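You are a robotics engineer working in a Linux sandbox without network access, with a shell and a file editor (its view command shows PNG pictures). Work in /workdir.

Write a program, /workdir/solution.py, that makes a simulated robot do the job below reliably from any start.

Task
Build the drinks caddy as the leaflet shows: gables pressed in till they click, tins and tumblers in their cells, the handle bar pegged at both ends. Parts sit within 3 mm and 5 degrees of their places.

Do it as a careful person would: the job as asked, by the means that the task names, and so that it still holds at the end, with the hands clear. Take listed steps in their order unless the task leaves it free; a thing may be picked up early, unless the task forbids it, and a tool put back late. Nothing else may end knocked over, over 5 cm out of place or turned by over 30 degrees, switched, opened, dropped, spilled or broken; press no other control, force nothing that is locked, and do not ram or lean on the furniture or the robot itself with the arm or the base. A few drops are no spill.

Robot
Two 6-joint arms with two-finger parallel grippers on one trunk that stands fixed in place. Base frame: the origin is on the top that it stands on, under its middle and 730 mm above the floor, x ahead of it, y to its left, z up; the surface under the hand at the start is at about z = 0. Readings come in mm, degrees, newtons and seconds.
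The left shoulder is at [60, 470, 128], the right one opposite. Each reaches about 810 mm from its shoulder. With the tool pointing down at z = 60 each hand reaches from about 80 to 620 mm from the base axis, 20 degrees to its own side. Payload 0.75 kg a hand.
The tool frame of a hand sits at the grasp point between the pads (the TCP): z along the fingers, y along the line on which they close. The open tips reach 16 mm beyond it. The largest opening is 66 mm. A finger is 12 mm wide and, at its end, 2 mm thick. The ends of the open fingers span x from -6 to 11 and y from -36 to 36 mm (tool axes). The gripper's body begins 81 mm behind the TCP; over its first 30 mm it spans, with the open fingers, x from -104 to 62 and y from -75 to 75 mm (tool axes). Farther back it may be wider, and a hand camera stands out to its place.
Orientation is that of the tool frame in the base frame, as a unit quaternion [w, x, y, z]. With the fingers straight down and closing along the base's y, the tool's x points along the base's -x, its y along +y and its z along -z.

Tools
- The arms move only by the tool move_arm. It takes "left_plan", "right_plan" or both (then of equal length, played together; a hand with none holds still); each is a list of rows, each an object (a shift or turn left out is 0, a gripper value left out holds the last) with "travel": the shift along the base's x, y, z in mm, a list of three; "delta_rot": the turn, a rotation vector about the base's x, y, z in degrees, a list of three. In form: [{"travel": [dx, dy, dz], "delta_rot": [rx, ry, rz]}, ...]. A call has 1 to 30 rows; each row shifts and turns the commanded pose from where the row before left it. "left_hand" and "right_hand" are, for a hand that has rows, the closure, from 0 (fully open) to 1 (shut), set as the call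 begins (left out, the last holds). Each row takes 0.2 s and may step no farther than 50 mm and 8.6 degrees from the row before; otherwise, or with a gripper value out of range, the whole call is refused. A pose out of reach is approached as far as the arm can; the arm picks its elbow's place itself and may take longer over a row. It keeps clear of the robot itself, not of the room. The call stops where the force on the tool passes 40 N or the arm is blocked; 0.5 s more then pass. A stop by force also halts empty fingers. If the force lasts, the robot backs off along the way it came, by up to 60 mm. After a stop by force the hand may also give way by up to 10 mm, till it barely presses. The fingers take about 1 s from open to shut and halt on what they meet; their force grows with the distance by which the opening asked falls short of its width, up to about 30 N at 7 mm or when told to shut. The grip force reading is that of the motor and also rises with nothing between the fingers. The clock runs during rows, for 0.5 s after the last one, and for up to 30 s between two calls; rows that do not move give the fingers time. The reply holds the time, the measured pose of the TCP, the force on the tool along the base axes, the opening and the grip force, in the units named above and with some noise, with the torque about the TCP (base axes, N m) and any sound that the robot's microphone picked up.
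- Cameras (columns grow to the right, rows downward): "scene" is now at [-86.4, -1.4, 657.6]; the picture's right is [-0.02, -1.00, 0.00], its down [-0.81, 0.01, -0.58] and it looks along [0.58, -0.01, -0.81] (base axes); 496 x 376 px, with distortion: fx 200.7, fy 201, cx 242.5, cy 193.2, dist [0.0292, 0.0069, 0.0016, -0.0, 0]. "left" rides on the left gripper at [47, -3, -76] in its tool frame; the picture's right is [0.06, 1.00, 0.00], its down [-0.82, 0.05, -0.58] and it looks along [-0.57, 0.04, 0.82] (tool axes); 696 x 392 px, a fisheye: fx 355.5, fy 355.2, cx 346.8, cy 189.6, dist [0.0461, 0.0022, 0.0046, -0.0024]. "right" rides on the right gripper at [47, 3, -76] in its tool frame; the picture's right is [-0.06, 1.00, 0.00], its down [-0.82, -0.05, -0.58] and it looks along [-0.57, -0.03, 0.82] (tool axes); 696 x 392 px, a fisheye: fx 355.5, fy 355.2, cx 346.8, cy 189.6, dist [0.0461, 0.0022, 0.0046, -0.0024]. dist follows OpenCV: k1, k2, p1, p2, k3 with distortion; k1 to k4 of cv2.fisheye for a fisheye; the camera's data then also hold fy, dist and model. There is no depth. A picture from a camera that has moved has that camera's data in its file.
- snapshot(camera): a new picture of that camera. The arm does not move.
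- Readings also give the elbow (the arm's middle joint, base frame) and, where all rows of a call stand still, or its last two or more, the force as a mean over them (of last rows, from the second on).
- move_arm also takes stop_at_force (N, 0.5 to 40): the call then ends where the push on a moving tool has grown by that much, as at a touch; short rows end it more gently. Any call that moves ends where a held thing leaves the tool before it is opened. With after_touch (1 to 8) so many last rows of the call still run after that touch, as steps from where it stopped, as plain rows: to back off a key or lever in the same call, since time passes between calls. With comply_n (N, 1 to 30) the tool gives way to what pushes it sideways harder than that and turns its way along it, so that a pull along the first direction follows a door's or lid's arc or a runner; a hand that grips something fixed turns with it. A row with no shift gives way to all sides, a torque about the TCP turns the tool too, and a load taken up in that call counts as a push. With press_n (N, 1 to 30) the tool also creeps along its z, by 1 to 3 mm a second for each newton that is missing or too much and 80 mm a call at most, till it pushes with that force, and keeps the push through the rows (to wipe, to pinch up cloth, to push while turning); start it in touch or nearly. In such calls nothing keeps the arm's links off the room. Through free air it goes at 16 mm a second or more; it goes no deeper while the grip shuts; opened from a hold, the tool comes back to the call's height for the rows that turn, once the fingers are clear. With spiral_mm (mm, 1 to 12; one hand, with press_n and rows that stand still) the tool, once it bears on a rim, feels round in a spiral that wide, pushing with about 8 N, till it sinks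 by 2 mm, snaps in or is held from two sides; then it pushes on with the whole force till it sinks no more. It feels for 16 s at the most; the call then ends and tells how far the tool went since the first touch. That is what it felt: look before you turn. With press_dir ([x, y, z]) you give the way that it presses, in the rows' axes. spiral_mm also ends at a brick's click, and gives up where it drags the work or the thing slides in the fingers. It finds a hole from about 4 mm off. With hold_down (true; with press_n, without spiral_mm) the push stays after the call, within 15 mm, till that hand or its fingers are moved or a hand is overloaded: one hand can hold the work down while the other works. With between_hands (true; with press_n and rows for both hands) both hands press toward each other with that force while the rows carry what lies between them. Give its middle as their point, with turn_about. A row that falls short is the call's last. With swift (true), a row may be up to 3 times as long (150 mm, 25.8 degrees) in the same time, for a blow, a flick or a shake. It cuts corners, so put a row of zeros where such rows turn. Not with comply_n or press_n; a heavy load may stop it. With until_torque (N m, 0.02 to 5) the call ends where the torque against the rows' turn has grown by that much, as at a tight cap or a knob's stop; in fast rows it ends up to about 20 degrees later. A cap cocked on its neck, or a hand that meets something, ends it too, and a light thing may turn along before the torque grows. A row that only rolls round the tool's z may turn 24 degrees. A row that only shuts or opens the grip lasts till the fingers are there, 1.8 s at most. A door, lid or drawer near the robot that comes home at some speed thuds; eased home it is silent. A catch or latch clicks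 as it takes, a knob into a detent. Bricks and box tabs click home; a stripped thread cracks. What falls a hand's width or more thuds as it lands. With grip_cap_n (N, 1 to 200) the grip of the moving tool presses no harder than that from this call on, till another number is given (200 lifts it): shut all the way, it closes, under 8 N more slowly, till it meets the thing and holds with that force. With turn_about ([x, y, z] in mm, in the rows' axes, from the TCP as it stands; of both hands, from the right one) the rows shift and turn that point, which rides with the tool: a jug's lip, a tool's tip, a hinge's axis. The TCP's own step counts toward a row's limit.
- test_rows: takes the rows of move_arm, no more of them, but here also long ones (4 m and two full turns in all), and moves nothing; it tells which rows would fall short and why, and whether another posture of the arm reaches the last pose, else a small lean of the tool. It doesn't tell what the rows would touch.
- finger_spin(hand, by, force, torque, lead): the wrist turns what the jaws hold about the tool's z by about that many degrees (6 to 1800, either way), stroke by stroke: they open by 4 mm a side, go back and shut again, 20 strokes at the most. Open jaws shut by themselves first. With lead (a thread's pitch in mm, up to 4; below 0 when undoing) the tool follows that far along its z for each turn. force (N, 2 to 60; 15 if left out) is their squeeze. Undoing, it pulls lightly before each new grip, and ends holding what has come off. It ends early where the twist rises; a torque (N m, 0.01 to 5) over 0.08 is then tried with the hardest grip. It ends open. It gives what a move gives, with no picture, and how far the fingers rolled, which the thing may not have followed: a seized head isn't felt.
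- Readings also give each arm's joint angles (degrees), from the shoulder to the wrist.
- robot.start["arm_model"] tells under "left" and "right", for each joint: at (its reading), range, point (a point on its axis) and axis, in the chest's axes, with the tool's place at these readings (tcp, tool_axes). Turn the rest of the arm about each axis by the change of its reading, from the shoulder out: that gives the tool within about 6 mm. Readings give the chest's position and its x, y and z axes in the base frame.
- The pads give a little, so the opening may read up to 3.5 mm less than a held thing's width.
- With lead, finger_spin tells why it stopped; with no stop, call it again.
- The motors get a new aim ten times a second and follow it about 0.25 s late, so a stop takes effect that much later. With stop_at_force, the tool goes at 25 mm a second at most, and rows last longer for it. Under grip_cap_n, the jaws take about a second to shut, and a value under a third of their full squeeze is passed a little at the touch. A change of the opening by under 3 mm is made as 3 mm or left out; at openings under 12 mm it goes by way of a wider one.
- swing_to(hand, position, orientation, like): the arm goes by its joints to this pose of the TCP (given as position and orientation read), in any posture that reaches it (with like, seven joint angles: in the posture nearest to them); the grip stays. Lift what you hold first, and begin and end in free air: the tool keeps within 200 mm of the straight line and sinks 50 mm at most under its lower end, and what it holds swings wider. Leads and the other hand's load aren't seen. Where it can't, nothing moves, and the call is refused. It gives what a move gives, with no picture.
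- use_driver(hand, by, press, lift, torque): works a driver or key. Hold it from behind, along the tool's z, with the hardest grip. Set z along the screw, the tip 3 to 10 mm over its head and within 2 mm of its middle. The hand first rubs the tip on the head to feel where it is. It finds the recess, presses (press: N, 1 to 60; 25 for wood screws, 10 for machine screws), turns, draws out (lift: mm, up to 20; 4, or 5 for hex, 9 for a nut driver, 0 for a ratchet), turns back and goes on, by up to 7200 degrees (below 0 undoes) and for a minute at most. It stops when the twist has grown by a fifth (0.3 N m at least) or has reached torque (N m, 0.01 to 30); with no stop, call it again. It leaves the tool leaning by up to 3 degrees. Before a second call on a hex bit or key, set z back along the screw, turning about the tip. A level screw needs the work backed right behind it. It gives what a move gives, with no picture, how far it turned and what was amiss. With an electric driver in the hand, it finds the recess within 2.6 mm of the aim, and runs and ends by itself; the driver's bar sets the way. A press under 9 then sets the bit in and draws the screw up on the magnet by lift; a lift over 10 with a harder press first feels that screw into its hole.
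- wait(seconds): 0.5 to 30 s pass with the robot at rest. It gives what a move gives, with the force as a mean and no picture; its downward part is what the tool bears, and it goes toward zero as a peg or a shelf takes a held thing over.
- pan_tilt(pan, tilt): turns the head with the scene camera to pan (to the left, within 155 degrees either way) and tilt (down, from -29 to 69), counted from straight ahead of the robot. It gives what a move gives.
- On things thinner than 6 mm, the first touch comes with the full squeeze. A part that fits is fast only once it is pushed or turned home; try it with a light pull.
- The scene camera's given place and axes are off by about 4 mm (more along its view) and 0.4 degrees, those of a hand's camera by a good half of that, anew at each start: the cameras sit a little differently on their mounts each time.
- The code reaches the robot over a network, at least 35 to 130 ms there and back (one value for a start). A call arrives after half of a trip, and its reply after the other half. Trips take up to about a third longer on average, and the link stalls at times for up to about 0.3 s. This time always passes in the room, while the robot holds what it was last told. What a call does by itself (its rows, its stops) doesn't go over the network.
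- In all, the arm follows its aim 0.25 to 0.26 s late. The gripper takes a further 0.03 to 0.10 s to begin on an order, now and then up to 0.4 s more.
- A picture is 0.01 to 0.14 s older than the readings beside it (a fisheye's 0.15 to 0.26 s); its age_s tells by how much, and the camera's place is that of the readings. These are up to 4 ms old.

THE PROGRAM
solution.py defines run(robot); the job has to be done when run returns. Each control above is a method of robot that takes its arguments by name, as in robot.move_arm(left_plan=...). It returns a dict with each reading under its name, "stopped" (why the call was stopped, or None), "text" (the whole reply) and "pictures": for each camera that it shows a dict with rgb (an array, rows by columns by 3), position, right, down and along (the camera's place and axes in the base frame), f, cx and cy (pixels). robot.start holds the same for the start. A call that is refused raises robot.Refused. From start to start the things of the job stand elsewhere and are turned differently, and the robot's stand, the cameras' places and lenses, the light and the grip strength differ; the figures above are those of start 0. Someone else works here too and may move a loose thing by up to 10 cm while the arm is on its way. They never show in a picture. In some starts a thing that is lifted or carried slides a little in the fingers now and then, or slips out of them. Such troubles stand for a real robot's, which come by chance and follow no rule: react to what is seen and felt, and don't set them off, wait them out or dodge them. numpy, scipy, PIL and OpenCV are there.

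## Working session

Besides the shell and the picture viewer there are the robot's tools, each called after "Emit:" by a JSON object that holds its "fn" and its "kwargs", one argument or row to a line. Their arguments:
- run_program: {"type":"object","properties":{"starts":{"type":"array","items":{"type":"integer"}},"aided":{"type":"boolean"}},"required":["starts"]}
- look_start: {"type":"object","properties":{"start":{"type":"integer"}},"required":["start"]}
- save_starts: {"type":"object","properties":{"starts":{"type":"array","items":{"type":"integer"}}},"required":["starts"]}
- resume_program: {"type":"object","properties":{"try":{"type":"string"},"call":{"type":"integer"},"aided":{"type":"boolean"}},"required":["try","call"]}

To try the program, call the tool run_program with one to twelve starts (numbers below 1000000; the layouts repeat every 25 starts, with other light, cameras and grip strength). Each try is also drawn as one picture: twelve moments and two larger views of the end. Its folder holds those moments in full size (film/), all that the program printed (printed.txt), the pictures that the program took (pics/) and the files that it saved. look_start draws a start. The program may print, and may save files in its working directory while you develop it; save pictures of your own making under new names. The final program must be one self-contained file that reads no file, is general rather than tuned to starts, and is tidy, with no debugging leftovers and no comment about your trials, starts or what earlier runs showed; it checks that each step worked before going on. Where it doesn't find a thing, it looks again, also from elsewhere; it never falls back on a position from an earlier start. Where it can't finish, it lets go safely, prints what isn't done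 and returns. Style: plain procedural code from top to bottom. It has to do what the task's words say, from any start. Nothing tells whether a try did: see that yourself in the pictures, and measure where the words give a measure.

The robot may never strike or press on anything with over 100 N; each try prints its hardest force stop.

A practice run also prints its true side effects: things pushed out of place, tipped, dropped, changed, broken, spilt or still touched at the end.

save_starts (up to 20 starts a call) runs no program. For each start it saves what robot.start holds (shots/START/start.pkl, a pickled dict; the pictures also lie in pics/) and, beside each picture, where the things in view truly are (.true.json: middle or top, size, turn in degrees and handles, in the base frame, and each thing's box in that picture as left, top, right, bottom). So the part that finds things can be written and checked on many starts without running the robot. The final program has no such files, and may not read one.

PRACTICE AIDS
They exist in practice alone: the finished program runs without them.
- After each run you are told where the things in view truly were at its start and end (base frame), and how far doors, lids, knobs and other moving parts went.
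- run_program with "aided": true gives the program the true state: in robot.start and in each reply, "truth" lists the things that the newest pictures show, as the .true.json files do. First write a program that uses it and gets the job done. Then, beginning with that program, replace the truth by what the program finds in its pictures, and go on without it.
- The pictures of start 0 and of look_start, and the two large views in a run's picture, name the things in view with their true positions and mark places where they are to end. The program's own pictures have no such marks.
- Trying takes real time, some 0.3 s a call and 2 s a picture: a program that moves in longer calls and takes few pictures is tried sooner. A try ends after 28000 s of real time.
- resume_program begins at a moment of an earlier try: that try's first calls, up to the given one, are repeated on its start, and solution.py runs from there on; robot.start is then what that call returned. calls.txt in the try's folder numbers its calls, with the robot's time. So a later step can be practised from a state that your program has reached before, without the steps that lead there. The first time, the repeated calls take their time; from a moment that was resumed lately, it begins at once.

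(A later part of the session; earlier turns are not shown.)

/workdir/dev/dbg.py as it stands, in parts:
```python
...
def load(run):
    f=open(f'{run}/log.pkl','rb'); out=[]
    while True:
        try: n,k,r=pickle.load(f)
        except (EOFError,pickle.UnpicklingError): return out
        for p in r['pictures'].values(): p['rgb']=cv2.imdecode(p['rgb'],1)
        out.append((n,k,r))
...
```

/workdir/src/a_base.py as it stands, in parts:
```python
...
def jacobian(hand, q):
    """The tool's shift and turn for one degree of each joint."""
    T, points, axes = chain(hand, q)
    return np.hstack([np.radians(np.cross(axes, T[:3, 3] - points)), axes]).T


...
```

```bash
cd /workdir && python - <<'E'
import pickle,numpy as np
np.set_printoptions(suppress=True,linewidth=200,precision=2,floatmode='fixed',sign=' ')
o=pickle.load(open('runs/013_start5/id.pkl','rb')); N=len(o)//2
for part in (o[:N],):
    c0=part[0][2]; q0=part[-1][3]; print('q',q0,'s',q0-c0)
    for t,n,c,q,f in part: print('%.1f'%t,n,(c-c0) if n else ' '*37,q-q0,f.round(0)[[1,2]])
print(o[-1][3],o[-1][3]-o[N][2])
E
```

```text
q [ -64.65   28.09   71.82    3.18   79.31 -123.33] s [-0.32 -0.27  0.50  0.56  0.39 -0.16]
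113.2 1 [ 0.00  0.00  0.00  0.00  0.00  0.00] [ 0.05  0.84 -0.33 -0.16  0.31 -0.14] [ 7.00 -3.00]
114.7 0                                       [ 0.06  0.82 -0.34 -0.16  0.33 -0.13] [ 5.00 -3.00]
117.2 0                                       [ 0.09  0.81 -0.41 -0.16  0.33 -0.19] [ 4.00 -3.00]
121.8 0                                       [ 0.13  0.83 -0.53 -0.17  0.42 -0.17] [ 3.00 -1.00]
130.3 0                                       [ 0.14  0.84 -0.61 -0.17  0.44 -0.17] [ 1.00 -1.00]
131.1 1 [ 0.08  0.55  0.22  0.08 -0.14  0.15] [ 0.13  0.82 -0.41 -0.06  0.01  0.21] [-1.00  2.00]
132.1 0                                       [ 0.13  0.83 -0.39  0.00  0.00  0.21] [-1.00  1.00]
133.2 0                                       [ 0.17  0.87 -0.40 -0.05  0.05  0.23] [-0.00  2.00]
134.7 0                                       [ 0.16  0.88 -0.37  0.00 -0.01  0.22] [ 1.00  2.00]
137.2 0                                       [ 0.17  0.90 -0.33  0.00 -0.02  0.22] [-0.00  2.00]
138.1 1 [-0.08 -0.55 -0.22 -0.08  0.14 -0.15] [ 0.13  0.92 -0.35  0.04  0.18 -0.20] [-7.00  1.00]
139.1 0                                       [ 0.08  0.89 -0.34  0.01  0.15 -0.14] [-2.00 -2.00]
140.2 0                                       [ 0.08  0.88 -0.36  0.01  0.16 -0.14] [-3.00 -2.00]
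141.7 0                                       [ 0.08  0.83 -0.35  0.01  0.17 -0.14] [-3.00 -1.00]
144.2 0                                       [ 0.05  0.82 -0.42  0.06  0.23 -0.16] [-2.00 -1.00]
145.1 1 [ 0.14  0.99  0.41  0.13 -0.25  0.27] [ 0.27  0.83 -0.03 -0.06 -0.14  0.48] [ 3.00  1.00]
146.2 0                                       [ 0.25  1.01 -0.07 -0.07 -0.01  0.50] [ 5.00 -0.00]
147.2 0                                       [ 0.25  1.04 -0.11 -0.08  0.01  0.47] [ 5.00 -0.00]
148.8 0                                       [ 0.25  1.04 -0.04  0.03 -0.02  0.49] [ 1.00  2.00]
151.3 0                                       [ 0.26  1.08 -0.03  0.04 -0.02  0.49] [ 2.00  2.00]
152.0 1 [-0.14 -0.99 -0.41 -0.13  0.25 -0.27] [ 0.05  1.10 -0.80 -0.02  0.72 -0.09] [ 3.00 -5.00]
153.1 0                                       [ 0.05  1.07 -0.91 -0.07  0.83 -0.09] [ 3.00 -4.00]
154.2 0                                       [ 0.04  1.03 -0.94 -0.07  0.81 -0.09] [ 2.00 -4.00]
155.7 0                                       [ 0.02  1.00 -1.00 -0.13  0.85 -0.10] [-5.00 -2.00]
158.2 0                                       [ 0.01  0.94 -1.05 -0.18  0.84 -0.09] [-3.00 -2.00]
159.0 1 [ 0.22  1.65  0.67  0.23 -0.42  0.45] [ 0.28  1.33  0.19  0.03 -0.15  0.50] [-2.00  4.00]
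160.0 0                                       [ 0.30  1.49  0.23  0.01 -0.31  0.50] [-3.00  4.00]
161.1 0                                       [ 0.31  1.50  0.26  0.02 -0.32  0.50] [-1.00  3.00]
162.6 0                                       [ 0.32  1.52  0.36  0.02 -0.33  0.51] [ 1.00  4.00]
165.1 0                                       [ 0.36  1.58  0.39  0.03 -0.35  0.52] [ 1.00  2.00]
165.9 1 [-0.22 -1.65 -0.67 -0.23  0.42 -0.45] [ 0.13  1.01 -0.81 -0.18  0.53  0.01] [-1.00 -5.00]
166.9 0                                       [ 0.06  0.93 -0.99 -0.17  0.61 -0.02] [ 0.00 -5.00]
168.0 0                                       [ 0.08  0.88 -1.05 -0.22  0.69 -0.01] [-1.00 -6.00]
169.5 0                                       [ 0.05  0.85 -1.14 -0.22  0.68 -0.02] [-0.00 -5.00]
172.1 0                                       [ 0.06  0.75 -1.21 -0.27  0.72 -0.01] [-2.00 -4.00]
173.9 6 [ 0.22  1.65  0.67  0.23 -0.42  0.45] [ 0.24  1.47  0.10  0.13 -0.28  0.41] [ 3.00  2.00]
174.9 0                                       [ 0.26  1.57  0.09  0.14 -0.25  0.52] [ 2.00  2.00]
176.0 0                                       [ 0.26  1.60  0.08  0.14 -0.21  0.52] [ 4.00  1.00]
177.5 0                                       [ 0.27  1.63  0.09  0.14 -0.19  0.52] [ 4.00  1.00]
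180.1 0                                       [ 0.27  1.66  0.16  0.14 -0.18  0.53] [ 1.00  1.00]
181.2 3 [ 0.30  2.20  0.90  0.30 -0.56  0.60] [ 0.27  1.93  0.44  0.12 -0.36  0.51] [-2.00  4.00]
182.2 0                                       [ 0.27  1.94  0.50  0.12 -0.41  0.51] [-2.00  4.00]
183.4 3 [ 0.38  2.75  1.12  0.38 -0.70  0.75] [ 0.43  2.42  0.79  0.11 -0.67  0.63] [ 2.00  3.00]
184.4 0                                       [ 0.43  2.47  0.79  0.11 -0.68  0.63] [ 1.00  2.00]
185.2 1 [ 0.41  2.97  1.22  0.41 -0.76  0.81] [ 0.44  2.53  0.97  0.11 -0.87  0.63] [-2.00  4.00]
186.2 0                                       [ 0.44  2.54  1.04  0.11 -0.92  0.63] [-1.00  4.00]
188.8 10 [-0.22 -1.65 -0.67 -0.23  0.42 -0.45] [-0.17  0.46 -0.60 -0.22  0.45 -0.69] [-3.00 -3.00]
189.9 0                                       [-0.17  0.40 -0.61 -0.21  0.41 -0.69] [-2.00 -5.00]
190.9 0                                       [-0.18  0.40 -0.67 -0.21  0.41 -0.69] [-2.00 -4.00]
192.5 0                                       [-0.18  0.36 -0.74 -0.21  0.40 -0.69] [-3.00 -5.00]
195.0 0                                       [-0.18  0.28 -0.84 -0.21  0.51 -0.69] [-3.00 -3.00]
196.2 3 [-0.30 -2.20 -0.90 -0.30  0.56 -0.60] [-0.21  0.21 -0.99 -0.21  0.80 -0.75] [-0.00 -6.00]
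197.2 0                                       [-0.21  0.17 -1.10 -0.20  0.87 -0.70] [-0.00 -6.00]
198.3 3 [-0.38 -2.75 -1.12 -0.38  0.70 -0.75] [-0.22 -0.38 -1.53 -0.21  0.98 -0.69] [-2.00 -5.00]
199.4 0                                       [-0.23 -0.39 -1.60 -0.22  1.03 -0.69] [-2.00 -4.00]
200.1 1 [ 0.00  0.00  0.00  0.00  0.00  0.00] [ 0.01 -0.43 -0.36 -0.19  0.18 -0.09] [-3.00  4.00]
201.2 0                                       [ 0.07 -0.42 -0.22 -0.19  0.01 -0.02] [-2.00  4.00]
202.2 0                                       [ 0.07 -0.38 -0.20 -0.18  0.03  0.03] [-1.00  4.00]
203.7 0                                       [ 0.05 -0.40 -0.10 -0.18  0.01  0.02] [-0.00  3.00]
206.3 0                                       [ 0.05 -0.33 -0.07 -0.20 -0.01 -0.03] [ 1.00  3.00]
210.8 0                                       [ 0.08 -0.27 -0.05 -0.09  0.00 -0.03] [ 2.00  1.00]
219.4 0                                       [ 0.04 -0.14  0.00 -0.05 -0.00 -0.05] [ 2.00  1.00]
235.9 0                                       [ 0.00  0.00  0.00  0.00  0.00  0.00] [ 1.00  1.00]
[ -49.58  -11.66  102.43    3.01   88.94 -107.97] [-0.37 -0.10 -0.59  0.42  1.00 -0.19]
```

```bash
cd /workdir && export OMP_NUM_THREADS=1 OPENBLAS_NUM_THREADS=1 && cat > /tmp/a.py <<'E'
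exec(open('/workdir/dev/ov.py').read())
np.set_printoptions(suppress=True,linewidth=200,precision=2,floatmode='fixed',sign=' ')
o=pickle.load(open('runs/013_start5/id.pkl','rb')); N=len(o)//2
L=[x for x in load('runs/013_start5') if x[0]!='note']; by={x[2]['t']:x for x in L}
print(by[o[3][0]][2]['text'][:900])
rows=[]
for t,n,c,q,f in o[:N]:
    r=by[t][2]; F=np.array(r.get('left_mean force',r['left_force'])); M=np.array(r['left_ft_torque'])
    J=jacobian('left',q); tau=-(np.degrees(J[:3]).T@F/1000+J[3:].T@M)
    rows.append((t,n,c-q,tau))
e=np.array([r[2] for r in rows]); T=np.array([r[3] for r in rows])
for j in range(6):
    k,b=np.polyfit(e[:,j],T[:,j],1); print(j,'k %.2f b %.2f res %.3f sd %.3f range'%(k,b,np.std(T[:,j]-k*e[:,j]-b),T[:,j].std()),T[:,j].min(),T[:,j].max())
for t,n,x,tau in rows[:34]+rows[-14:]: print('%.1f'%t,n,x,tau)
E
python /tmp/a.py
```

```text
t: 121.8
left_position: [281.3, 29.6, 109.1]
left_orientation: [0.026, -0.488, 0.872, -0.002]
left_force: [-1.4, 2.8, -1.0]
left_mean force: [-1.67, 3.28, -1.58]
left_ft_torque: [-0.18, -0.04, -0.01]
left_grip_width: 66.1
left_gripper_force: 0.0
left_joint angles: [64.5, 28.9, 0.0, 71.3, -3.0, 79.7, 123.5]
left_elbow: [145.0, 292.1, 362.1]
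right_position: [289.0, -424.1, 329.7]
right_orientation: [0.131, -0.106, 0.986, -0.011]
right_force: [3.2, 0.8, 1.4]
right_mean force: [3.77, 1.41, 1.9]
right_ft_torque: [-0.03, -0.11, 0.01]
right_grip_width: 66.1
right_gripper_force: 0.0
right_joint angles: [14.3, -30.0, 0.0, 99.5, -3.5, 95.8, 1.2]
right_elbow: [-35.0, -494.0, 418.2]
chest position: [0.1, 0.1, 128.0]
chest axes: [[1.0, 0.0, 0.0], [0.0, 1.0, 0.0], [0.0, 0.0, 1.0]]
head pan, tilt: [0.0, 57.9]
0 k 0.98 b -0.20 res 0.138 sd 0.158 range -0.34564739352870955 0.3107345841147475
1 k 1.31 b 0.53 res 0.480 sd 1.481 range -3.0228680723668027 1.909790255400768
2 k -0.44 b -0.19 res 1.114 sd 1.118 range -2.728647635397261 2.0757573261037887
3 k 0.32 b 0.16 res 0.064 sd 0.075 range -0.21363244531951647 0.17686201182389222
4 k 0.83 b 0.45 res 0.521 sd 0.539 range -1.376890714885317 1.4004473267984767
5 k 0.05 b -0.00 res 0.024 sd 0.026 range -0.059091798638931284 0.05974708727883928
113.2 1 [ 0.27 -0.57 -0.17 -0.40 -0.70  0.30] [ 0.25 -1.45 -2.73  0.18 -1.38  0.02]
114.7 0 [ 0.26 -0.54 -0.16 -0.40 -0.71  0.30] [ 0.09 -1.37 -2.48  0.14 -1.21  0.01]
117.2 0 [ 0.23 -0.54 -0.09 -0.40 -0.72  0.36] [ 0.06 -0.85 -1.64  0.06 -0.79  0.01]
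121.8 0 [ 0.19 -0.56  0.02 -0.39 -0.80  0.34] [ 0.02 -0.67 -1.22  0.08 -0.55 -0.00]
130.3 0 [ 0.19 -0.57  0.11 -0.39 -0.83  0.33] [ 0.08 -0.31 -0.62  0.09 -0.32  0.03]
131.1 1 [ 0.27  0.01  0.13 -0.43 -0.53  0.10] [ 0.16  0.85  0.72  0.07  0.17  0.00]
132.1 0 [ 0.26 -0.00  0.11 -0.49 -0.53  0.10] [ 0.30  1.07  0.76  0.13  0.08  0.01]
133.2 0 [ 0.23 -0.04  0.13 -0.44 -0.57  0.08] [ 0.08  0.92  0.66  0.09  0.05  0.02]
134.7 0 [ 0.24 -0.06  0.09 -0.49 -0.52  0.09] [ 0.08  0.72  0.46  0.08  0.00  0.02]
137.2 0 [ 0.23 -0.08  0.05 -0.49 -0.51  0.09] [ 0.08  0.68  0.26  0.04 -0.14 -0.00]
138.1 1 [ 0.11 -1.20 -0.38 -0.68 -0.43  0.21] [ 0.08  0.35  2.08 -0.03  1.40  0.03]
139.1 0 [ 0.16 -1.17 -0.38 -0.65 -0.40  0.16] [-0.16 -0.70  0.27 -0.08  0.59 -0.02]
140.2 0 [ 0.17 -1.16 -0.37 -0.65 -0.41  0.16] [-0.17 -0.62  0.29 -0.08  0.56  0.02]
141.7 0 [ 0.17 -1.11 -0.37 -0.65 -0.41  0.16] [-0.10 -0.47  0.47 -0.01  0.65 -0.04]
144.2 0 [ 0.20 -1.09 -0.31 -0.69 -0.47  0.17] [-0.15 -0.48  0.46 -0.08  0.64 -0.01]
145.1 1 [ 0.18  0.43 -0.07 -0.36 -0.50 -0.05] [ 0.08  0.66 -0.41 -0.01 -0.60  0.00]
146.2 0 [ 0.21  0.25 -0.03 -0.35 -0.63 -0.06] [ 0.04  0.16 -1.41  0.07 -1.09  0.01]
147.2 0 [ 0.20  0.22  0.01 -0.35 -0.65 -0.04] [ 0.11  0.09 -1.29  0.08 -0.96  0.00]
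148.8 0 [ 0.20  0.22 -0.06 -0.46 -0.61 -0.06] [ 0.01  0.89  0.15  0.05 -0.35 -0.00]
151.3 0 [ 0.19  0.18 -0.07 -0.46 -0.62 -0.06] [ 0.03  0.79  0.12  0.00 -0.33 -0.01]
152.0 1 [ 0.13 -1.81 -0.11 -0.68 -0.85 -0.01] [-0.27 -2.49 -2.20 -0.10 -0.43 -0.05]
153.1 0 [ 0.13 -1.78  0.01 -0.62 -0.97 -0.02] [-0.08 -2.23 -2.09 -0.07 -0.45 -0.04]
154.2 0 [ 0.14 -1.75  0.03 -0.63 -0.94 -0.02] [-0.16 -2.21 -1.87 -0.09 -0.31 -0.06]
155.7 0 [ 0.17 -1.72  0.10 -0.57 -0.98 -0.01] [-0.17 -1.80 -1.13 -0.09 -0.09  0.01]
158.2 0 [ 0.17 -1.65  0.14 -0.51 -0.97 -0.02] [-0.03 -0.95  0.34 -0.08  0.71  0.02]
159.0 1 [ 0.26  0.59 -0.02 -0.36 -0.65  0.12] [ 0.21  1.91  1.67  0.11  0.28  0.03]
160.0 0 [ 0.24  0.43 -0.05 -0.35 -0.50  0.11] [ 0.09  1.90  1.55  0.08  0.22  0.06]
161.1 0 [ 0.24  0.42 -0.08 -0.35 -0.49  0.11] [ 0.23  1.56  1.19  0.09  0.09  0.04]
162.6 0 [ 0.23  0.40 -0.18 -0.35 -0.48  0.11] [ 0.26  1.36  0.79  0.09 -0.15  0.01]
165.1 0 [ 0.19  0.34 -0.21 -0.36 -0.46  0.09] [ 0.11  1.29  0.62  0.07 -0.23  0.01]
165.9 1 [-0.03 -2.39 -0.37 -0.61 -0.49 -0.29] [-0.33 -2.19 -0.96 -0.21  0.43 -0.03]
166.9 0 [ 0.04 -2.31 -0.19 -0.61 -0.57 -0.26] [-0.27 -2.65 -1.51 -0.11  0.22 -0.01]
168.0 0 [ 0.01 -2.25 -0.12 -0.57 -0.66 -0.28] [-0.10 -2.37 -1.20 -0.10  0.33 -0.06]
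169.5 0 [ 0.05 -2.23 -0.04 -0.56 -0.64 -0.27] [-0.18 -2.16 -0.93 -0.11  0.42 -0.01]
192.5 0 [ 0.28 -1.74 -0.44 -0.58 -0.37  0.41] [-0.06 -1.89 -0.48  0.03  0.62  0.04]
195.0 0 [ 0.28 -1.66 -0.33 -0.58 -0.48  0.40] [-0.05 -1.49 -0.18  0.01  0.69 -0.01]
196.2 3 [ 0.23 -2.13 -0.41 -0.65 -0.63  0.31] [-0.32 -3.02 -1.61 -0.02  0.22 -0.03]
197.2 0 [ 0.23 -2.09 -0.30 -0.67 -0.69  0.26] [-0.11 -2.42 -1.25  0.01  0.25 -0.04]
198.3 3 [ 0.17 -2.10 -0.10 -0.72 -0.67  0.10] [-0.02 -2.12 -0.71 -0.03  0.64 -0.02]
199.4 0 [ 0.17 -2.09 -0.03 -0.72 -0.72  0.10] [-0.04 -2.02 -0.67 -0.06  0.59 -0.02]
200.1 1 [ 0.31  0.71 -0.14 -0.37 -0.57  0.25] [ 0.31  1.57  1.52  0.04  0.32  0.01]
201.2 0 [ 0.25  0.69 -0.29 -0.37 -0.40  0.18] [ 0.10  1.85  1.67 -0.00  0.32  0.04]
202.2 0 [ 0.26  0.65 -0.30 -0.38 -0.42  0.13] [ 0.19  1.63  1.32  0.03  0.13  0.02]
203.7 0 [ 0.27  0.68 -0.40 -0.38 -0.40  0.14] [ 0.20  1.29  0.91 -0.00 -0.03  0.03]
206.3 0 [ 0.27  0.60 -0.43 -0.36 -0.37  0.19] [ 0.19  1.20  0.65  0.02 -0.16  0.02]
210.8 0 [ 0.25  0.54 -0.45 -0.47 -0.39  0.19] [ 0.00  0.59 -0.26  0.05 -0.51  0.02]
219.4 0 [ 0.28  0.42 -0.50 -0.51 -0.38  0.21] [-0.10  0.33 -0.50 -0.01 -0.60  0.01]
235.9 0 [ 0.32  0.27 -0.50 -0.56 -0.39  0.16] [-0.06  0.26 -0.37  0.02 -0.42  0.01]
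```

```bash
cd /workdir && ls && wc -l src/*.py dev/*.py && cat src/a_base.py src/b_shapes.py
```

```text
bak
dev
pics
runs
shots
solution.py
src
start0
tab.py
v
   163 src/a_base.py
   156 src/b_shapes.py
   317 src/c_vision.py
   285 src/d_motion.py
   168 src/e_looking.py
    80 src/f_finding.py
   218 src/g_planning.py
   161 src/h_handling.py
    22 src/k_job.py
     6 dev/build.py
    38 dev/cal1.py
    18 dev/cal2.py
    36 dev/cal3.py
    18 dev/cal4.py
    16 dev/cal5.py
    28 dev/cal6.py
    29 dev/cam0.py
    32 dev/dbg.py
    50 dev/exp.py
    24 dev/fr1.py
    20 dev/fr2.py
    29 dev/geo1.py
    16 dev/geo2.py
    53 dev/hook.py
    11 dev/jl.py
    38 dev/kin.py
    86 dev/ov.py
    11 dev/sh.py
    18 dev/tips.py
    29 dev/x1.py
    29 dev/x2.py
    16 dev/x3.py
  2221 total
"""Builds the drinks caddy. Lengths are in mm, angles in degrees, poses are 4 x 4 matrices."""
import functools
import itertools
import math
from types import SimpleNamespace as Record

import cv2
import numpy as np
from scipy import ndimage
from scipy.optimize import least_squares
from scipy.spatial import ConvexHull
from scipy.spatial.transform import Rotation

HANDS = ("left", "right")
OTHER = {"left": "right", "right": "left"}
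UP = np.array([0.0, 0.0, 1.0])
DOWN = np.diag([-1.0, 1.0, -1.0])


class Trouble(Exception):
    """A step did not work."""


# ---------------------------------------------------------------- poses

def rx(a):
    c, s = math.cos(math.radians(a)), math.sin(math.radians(a))
    return np.array([[1, 0, 0], [0, c, -s], [0, s, c]])


def ry(a):
    c, s = math.cos(math.radians(a)), math.sin(math.radians(a))
    return np.array([[c, 0, s], [0, 1, 0], [-s, 0, c]])


def rz(a):
    c, s = math.cos(math.radians(a)), math.sin(math.radians(a))
    return np.array([[c, -s, 0], [s, c, 0], [0, 0, 1]])


def turn(vector):
    return cv2.Rodrigues(np.radians(np.asarray(vector, float)))[0]


def turn_vector(R):
    return Rotation.from_matrix(R).as_rotvec(degrees=True)


def pose(p=(0, 0, 0), R=None):
    T = np.eye(4)
    T[:3, 3] = p
    if R is not None:
        T[:3, :3] = R
    return T


def twist(x):
    return pose(x[:3], turn(x[3:6]))


def inverse(T):
    return pose(-T[:3, :3].T @ T[:3, 3], T[:3, :3].T)


def apply(T, points):
    return np.asarray(points, float) @ T[:3, :3].T + T[:3, 3]


def shifted(T, by):
    return pose(T[:3, 3] + by, T[:3, :3])


def gap(A, B):
    """Shift and turn, in base axes, that lead from pose A to pose B."""
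    return np.r_[B[:3, 3] - A[:3, 3], turn_vector(B[:3, :3] @ A[:3, :3].T)]


def moved(T, step):
    return pose(T[:3, 3] + step[:3], turn(step[3:]) @ T[:3, :3])


def norm(v):
    return float(np.linalg.norm(v))


def unit(v):
    return v / np.maximum(np.linalg.norm(v, axis=-1, keepdims=True), 1e-9)


def heading(v):
    return math.degrees(math.atan2(v[1], v[0]))


def wrap(angle, period=360):
    return (angle + period / 2) % period - period / 2


def lean(T):
    return math.degrees(math.acos(min(1.0, max(-1.0, T[2, 2]))))


# ---------------------------------------------------------------- the arms' geometry

SHOULDER = {"left": np.array([60.0, 470.0, 128.0]), "right": np.array([60.0, -470.0, 128.0])}
ELBOW = np.array([59.55, 0.0, 300.0])
FOREARM, WRIST_TO_TCP = 300.0, 199.8
JOINT_SIGNS = {"left": np.array([-1, 1, 1, -1, 1, -1]), "right": np.ones(6)}
JOINT_LOW = np.array([-170, -99, 27, -168, 8, -168])
JOINT_HIGH = np.array([170, 65, 170, 168, 122, 168])


def chain(hand, q):
    """The tool's pose, and a point on and the direction of each joint's axis."""
    R0 = rz(q[0])
    R1 = R0 @ ry(q[1])
    R2 = R1 @ ry(q[2])
    R3 = R2 @ rz(q[3])
    R5 = R3 @ ry(q[4]) @ rz(q[5])
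    shoulder = SHOULDER[hand]
    elbow = shoulder + R1 @ ELBOW
    wrist = elbow + FOREARM * R2[:, 2]
    points = np.array([shoulder, shoulder, elbow, wrist, wrist, wrist])
    axes = np.array([UP, R0[:, 1], R0[:, 1], R2[:, 2], R3[:, 1], R5[:, 2]])
    return pose(wrist + WRIST_TO_TCP * R5[:, 2], R5), points, axes


def forward(hand, q):
    return chain(hand, q)[0]


def jacobian(hand, q):
    """The tool's shift and turn for one degree of each joint."""
    T, points, axes = chain(hand, q)
    return np.hstack([np.radians(np.cross(axes, T[:3, 3] - points)), axes]).T


def solve_joints(hand, T):
    """Joint angles for tool poses, elbow up; beyond the arm's length the elbow is past its limit."""
    x, y, z = np.moveaxis(T[..., :3, 3] - WRIST_TO_TCP * T[..., :3, 2] - SHOULDER[hand], -1, 0)
    upper, kink = norm(ELBOW), math.atan2(ELBOW[0], ELBOW[2])
    bend = np.arccos(np.clip((x * x + y * y + z * z - upper ** 2 - FOREARM ** 2) / (2 * upper * FOREARM), -1, 1))
    swing = np.arctan2(y, x)
    raised = np.arctan2(np.hypot(x, y), z) - np.arctan2(FOREARM * np.sin(bend), upper + FOREARM * np.cos(bend))
    c0, s0, c, s = np.cos(swing), np.sin(swing), np.cos(raised + bend), np.sin(raised + bend)
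    M = np.stack([c0 * c, s0 * c, -s, -s0, c0, 0 * s, c0 * s, s0 * s, c], -1).reshape(x.shape + (3, 3)) @ T[..., :3, :3]
    return np.degrees(np.stack([swing, raised - kink, bend + kink, np.arctan2(M[..., 1, 2], M[..., 0, 2]),
                                np.arccos(M[..., 2, 2].clip(-1, 1)), np.arctan2(M[..., 2, 1], -M[..., 2, 0])], -1))


def spare_of(q):
    """How many degrees the joints have left before their limits."""
    return np.minimum(q - JOINT_LOW, JOINT_HIGH - q).min(-1)


def read_joints(hand, reading):
    """Joint angles as the motors tell them, sharpened by the finer position reading."""
    q = np.array(reading[hand + "_joint angles"])[[0, 1, 3, 4, 5, 6]] * JOINT_SIGNS[hand]
    w, x, y, z = reading[hand + "_orientation"]
    T = pose(reading[hand + "_position"], Rotation.from_quat([x, y, z, w]).as_matrix())
    weights = np.array([8, 8, 8, 20, 20, 20.0])
    A = np.vstack([jacobian(hand, q) * weights[:, None], 20 * np.eye(6)])
    b = np.r_[gap(forward(hand, q), T) * weights, np.zeros(6)]
    return q + np.linalg.lstsq(A, b, rcond=None)[0]


# ---------------------------------------------------------------- shapes
#
# A shape is a union of convex pieces. It has marks along its outer edges: a point, the edge's
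# direction and the normals of the two faces that meet there.

def box(x0, x1, y0, y1, z0, z1):
    return np.array(list(itertools.product((x0, x1), (y0, y1), (z0, z1))), float)


def slab(*corners):
    """A piece of 6 mm board, from its outline in x and z."""
    return np.array([[x, y, z] for x, z in corners for y in (-3, 3)], float)


def round_piece(*rings, sides=24):
    """A turned piece, from radii and heights."""
    angles = np.arange(sides) * 2 * math.pi / sides
    return np.array([[r * math.cos(a), r * math.sin(a), z] for r, z in rings for a in angles])


def depth_in(shape, points):
    """How far points lie outside a shape (near corners, somewhat less); negative inside."""
    heights = points @ shape.planes[:, :3].T + shape.planes[:, 3]
    return np.maximum.reduceat(heights, shape.firsts, axis=1).min(1)


def make_shape(colour, pieces, spacing=5.0):
    planes, firsts, marks = [], [], []
    for corners in pieces:
        hull = ConvexHull(corners)
        firsts.append(len(planes))
        planes += list(hull.equations[np.unique(hull.equations.round(4) + 0, axis=0, return_index=True)[1]])
        for i, j in itertools.product(range(len(hull.simplices)) if spacing else (), range(3)):
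            one, two = hull.equations[i, :3], hull.equations[hull.neighbors[i, j], :3]
            if i < hull.neighbors[i, j] and one @ two < 0.9999:
                a, b = corners[np.delete(hull.simplices[i], j)]
                count = max(1, round(norm(b - a) / spacing))
                marks += [[a + (b - a) * (k + 0.5) / count, unit(b - a), one, two] for k in range(count)]
    corners = np.vstack(pieces)
    shape = Record(colour=colour, planes=np.array(planes), firsts=np.array(firsts), corners=corners,
                   low=corners.min(0), high=corners.max(0))
    point, along, one, two = np.array(marks).reshape(-1, 4, 3).transpose(1, 0, 2)
    cosine = (one * two).sum(1, keepdims=True)
    probes = (one + two, 0.5 * one - unit(two - cosine * one), 0.5 * two - unit(one - cosine * two))
    keep = np.all([depth_in(shape, point + 0.2 * probe) > 0 for probe in probes], axis=0)
    shape.marks, shape.along, shape.one, shape.two = point[keep], along[keep], one[keep], two[keep]
    return shape


def notched(length, notches, from_top):
    """A 50 mm board with half-laps."""
    root, rim, lead = (25, 50, 46) if from_top else (25, 0, 4)
    pieces = [box(-length / 2, length / 2, -3, 3, root, 50 - rim)]
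    ends = [-length / 2] + [x + side * 3.3 for x in notches for side in (-1, 1)] + [length / 2]
    for a, b in zip(ends[::2], ends[1::2]):
        cut_a, cut_b = 1.7 * (a > ends[0]), 1.7 * (b < ends[-1])
        pieces.append(slab((a, root), (b, root), (a, lead), (b, lead), (a + cut_a, rim), (b - cut_b, rim)))
    return pieces


def floor_pieces():
    strips = [box(-117, 117, a, b, -12, 0) for a, b in ((-83, -45.3), (-20.7, 20.7), (45.3, 83))]
    ends = [-117] + [x + side * 3.3 for x in (-99, -33, 33, 99) for side in (-1, 1)] + [117]
    return strips + [box(a, b, y - 12.3, y + 12.3, -12, 0) for a, b in zip(ends[::2], ends[1::2]) for y in (-33, 33)]


def cheeks(length, slots):
    return [box(-length / 2, length / 2, y + side * 3.6, y + side * 8.8, 10, 30) for y in slots for side in (-1, 1)]


HOLE_HEIGHT = 128.0
TABS = [box(x - 12, x + 12, -3, 3, -11, 0) for x in (-33, 33)]
NECK = [slab((-40, 50), (40, 50), (-21, 119.5), (21, 119.5)),
        box(-21, -8.5, -3, 3, 119.5, 136.5), box(8.5, 21, -3, 3, 119.5, 136.5),
        slab((-21, 136.5), (21, 136.5), (-21, 139), (21, 139), (-13, 147), (13, 147))]
PLATE_SLOTS = (-67.5, -22.5, 22.5, 67.5)
RAIL_SLOTS = (0, -45, -90)
BAR_SECTIONS = ((-126, 6), (-122, 8), (122, 8), (126, 6))
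SHAPES = {
    "floor": make_shape("wood", floor_pieces()),
    "divider": make_shape("wood", notched(162, (-66, 0, 66), True) + TABS),
    "gable": make_shape("red", notched(162, (-66, 66), True) + TABS + NECK),
    "middle rail": make_shape("wood", notched(190, (-33, 33), False)),
    "side rail": make_shape("blue", notched(230, (-99, -33, 33, 99), False)),
    "bar": make_shape("brown", [np.vstack([box(x, x, -r, r, -r, r)[:4] for x, r in BAR_SECTIONS])]),
    "peg": make_shape("brown", [round_piece((8, 4), (8, 24), (6, 26), sides=16),
                                round_piece((2, -26), (3, -22), (3, 4), sides=16)], 3.0),
    "orange tin": make_shape("orange", [round_piece((26.5, 0), (26.5, 88))]),
    "lemon tin": make_shape("yellow", [round_piece((26.5, 0), (26.5, 88))]),
    "berry tin": make_shape("purple", [round_piece((26.5, 0), (26.5, 88))]),
    "tumbler": make_shape("steel", [round_piece((22, 0), (26.8, 84))]),
    "plate rack": make_shape("wood", [box(-60, 60, -82.5, 82.5, 0, 10)] + cheeks(110, PLATE_SLOTS), 8.0),
    "rail rack": make_shape("wood", [box(-90, 90, -105, 65, 0, 10), box(-50, 50, 37.5, 62.5, 10, 40)]
                            + cheeks(170, RAIL_SLOTS), 8.0),
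}
MOUTH = make_shape("steel", [round_piece((25.5, 83.5), (25.5, 84))])
LIDS = {kind: make_shape(SHAPES[kind].colour, [round_piece((26.5, 64), (26.5, 88))])
        for kind in ("orange tin", "lemon tin", "berry tin")}
TELLING = dict(LIDS, tumbler=MOUTH)
FINGER = np.array([[x, y, z] for xs, ys, z in (((-4, 9), (0, 2.5), 16.5), ((-17, 19), (0, 15), -22),
                                               ((-29, 30), (4, 25), -52), ((-29, 30), (4, 25), -70))
                   for x in xs for y in ys], float)
FINGERS = [make_shape("dark", [FINGER * [1, side, 1]], 8.0) for side in (-1, 1)]
FINGERTIP = np.vstack([box(-1.56, 8.36, -0.07, 1.77, 15.6, 15.6), box(-11.6, 13.85, 2.72, 13.88, -12, -12)])[::2]
FINGERTIPS = [make_shape("black", [FINGERTIP * [1, side, 1]], 1.0) for side in (-1, 1)]
PALM = make_shape("dark", [box(-32, 32, -77, 77, -118, -68), box(30, 64, -14, 14, -92, -70),
                           box(-106, -30, -24, 24, -138, -82), box(-38, 38, -38, 38, -200, -118)], 12.0)


def new_body(kind, T=None, shape=None):
    return Record(kind=kind, shape=shape or SHAPES[kind], T=T)


def finger_bodies(T, opening, shapes):
    return [new_body("finger", T @ pose([0, side * opening / 2, 0]), shape) for side, shape in zip((-1, 1), shapes)]


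def gripper_bodies(T, opening):
    return finger_bodies(T, opening, FINGERS) + [new_body("palm", T, PALM)]


def cast(bodies, eye, rays):
    """For each ray: how far it gets, the number of the body that it meets (-1 for none) and the normal there."""
    reach, met, normals = np.full(len(rays), 1e4), np.full(len(rays), -1), np.tile(UP, (len(rays), 1))
    for number, body in enumerate(bodies):
        shape = body.shape
        origin, local = apply(inverse(body.T), eye), rays @ body.T[:3, :3] + 1e-9
        low, high = (shape.low - origin) / local, (shape.high - origin) / local
        near = np.flatnonzero(np.maximum(np.minimum(low, high).max(1), 0) < np.maximum(low, high).min(1))
        if not len(near):
            continue
        slopes = local[near] @ shape.planes[:, :3].T
        crossings = -(shape.planes[:, :3] @ origin + shape.planes[:, 3]) / slopes
        entries = np.where(slopes < 0, crossings, -1e6)
        enter = np.maximum.reduceat(entries, shape.firsts, axis=1)
        leave = np.minimum.reduceat(np.where(slopes > 0, crossings, 1e6), shape.firsts, axis=1)
        first = np.where((enter < leave) & (enter > 0), enter, 1e6).min(1)
        hit = first < reach[near]
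        faces = np.abs(entries[hit] - first[hit, None]).argmin(1)
        reach[near[hit]], met[near[hit]] = first[hit], number
        normals[near[hit]] = shape.planes[faces, :3] @ body.T[:3, :3].T
    return reach, met, normals


def link_body(a, b, radius):
    way = unit(b - a)
    side = unit(np.cross(way, [0.1, 0.2, 1]))
    T = pose(a, np.array([side, np.cross(way, side), way]).T)
    return new_body("link", T, link_shape(round(norm(b - a)), radius))


@functools.cache
def link_shape(length, radius):
    return make_shape("dark", [round_piece((radius, -radius), (radius, length + radius), sides=8)], 0)
```

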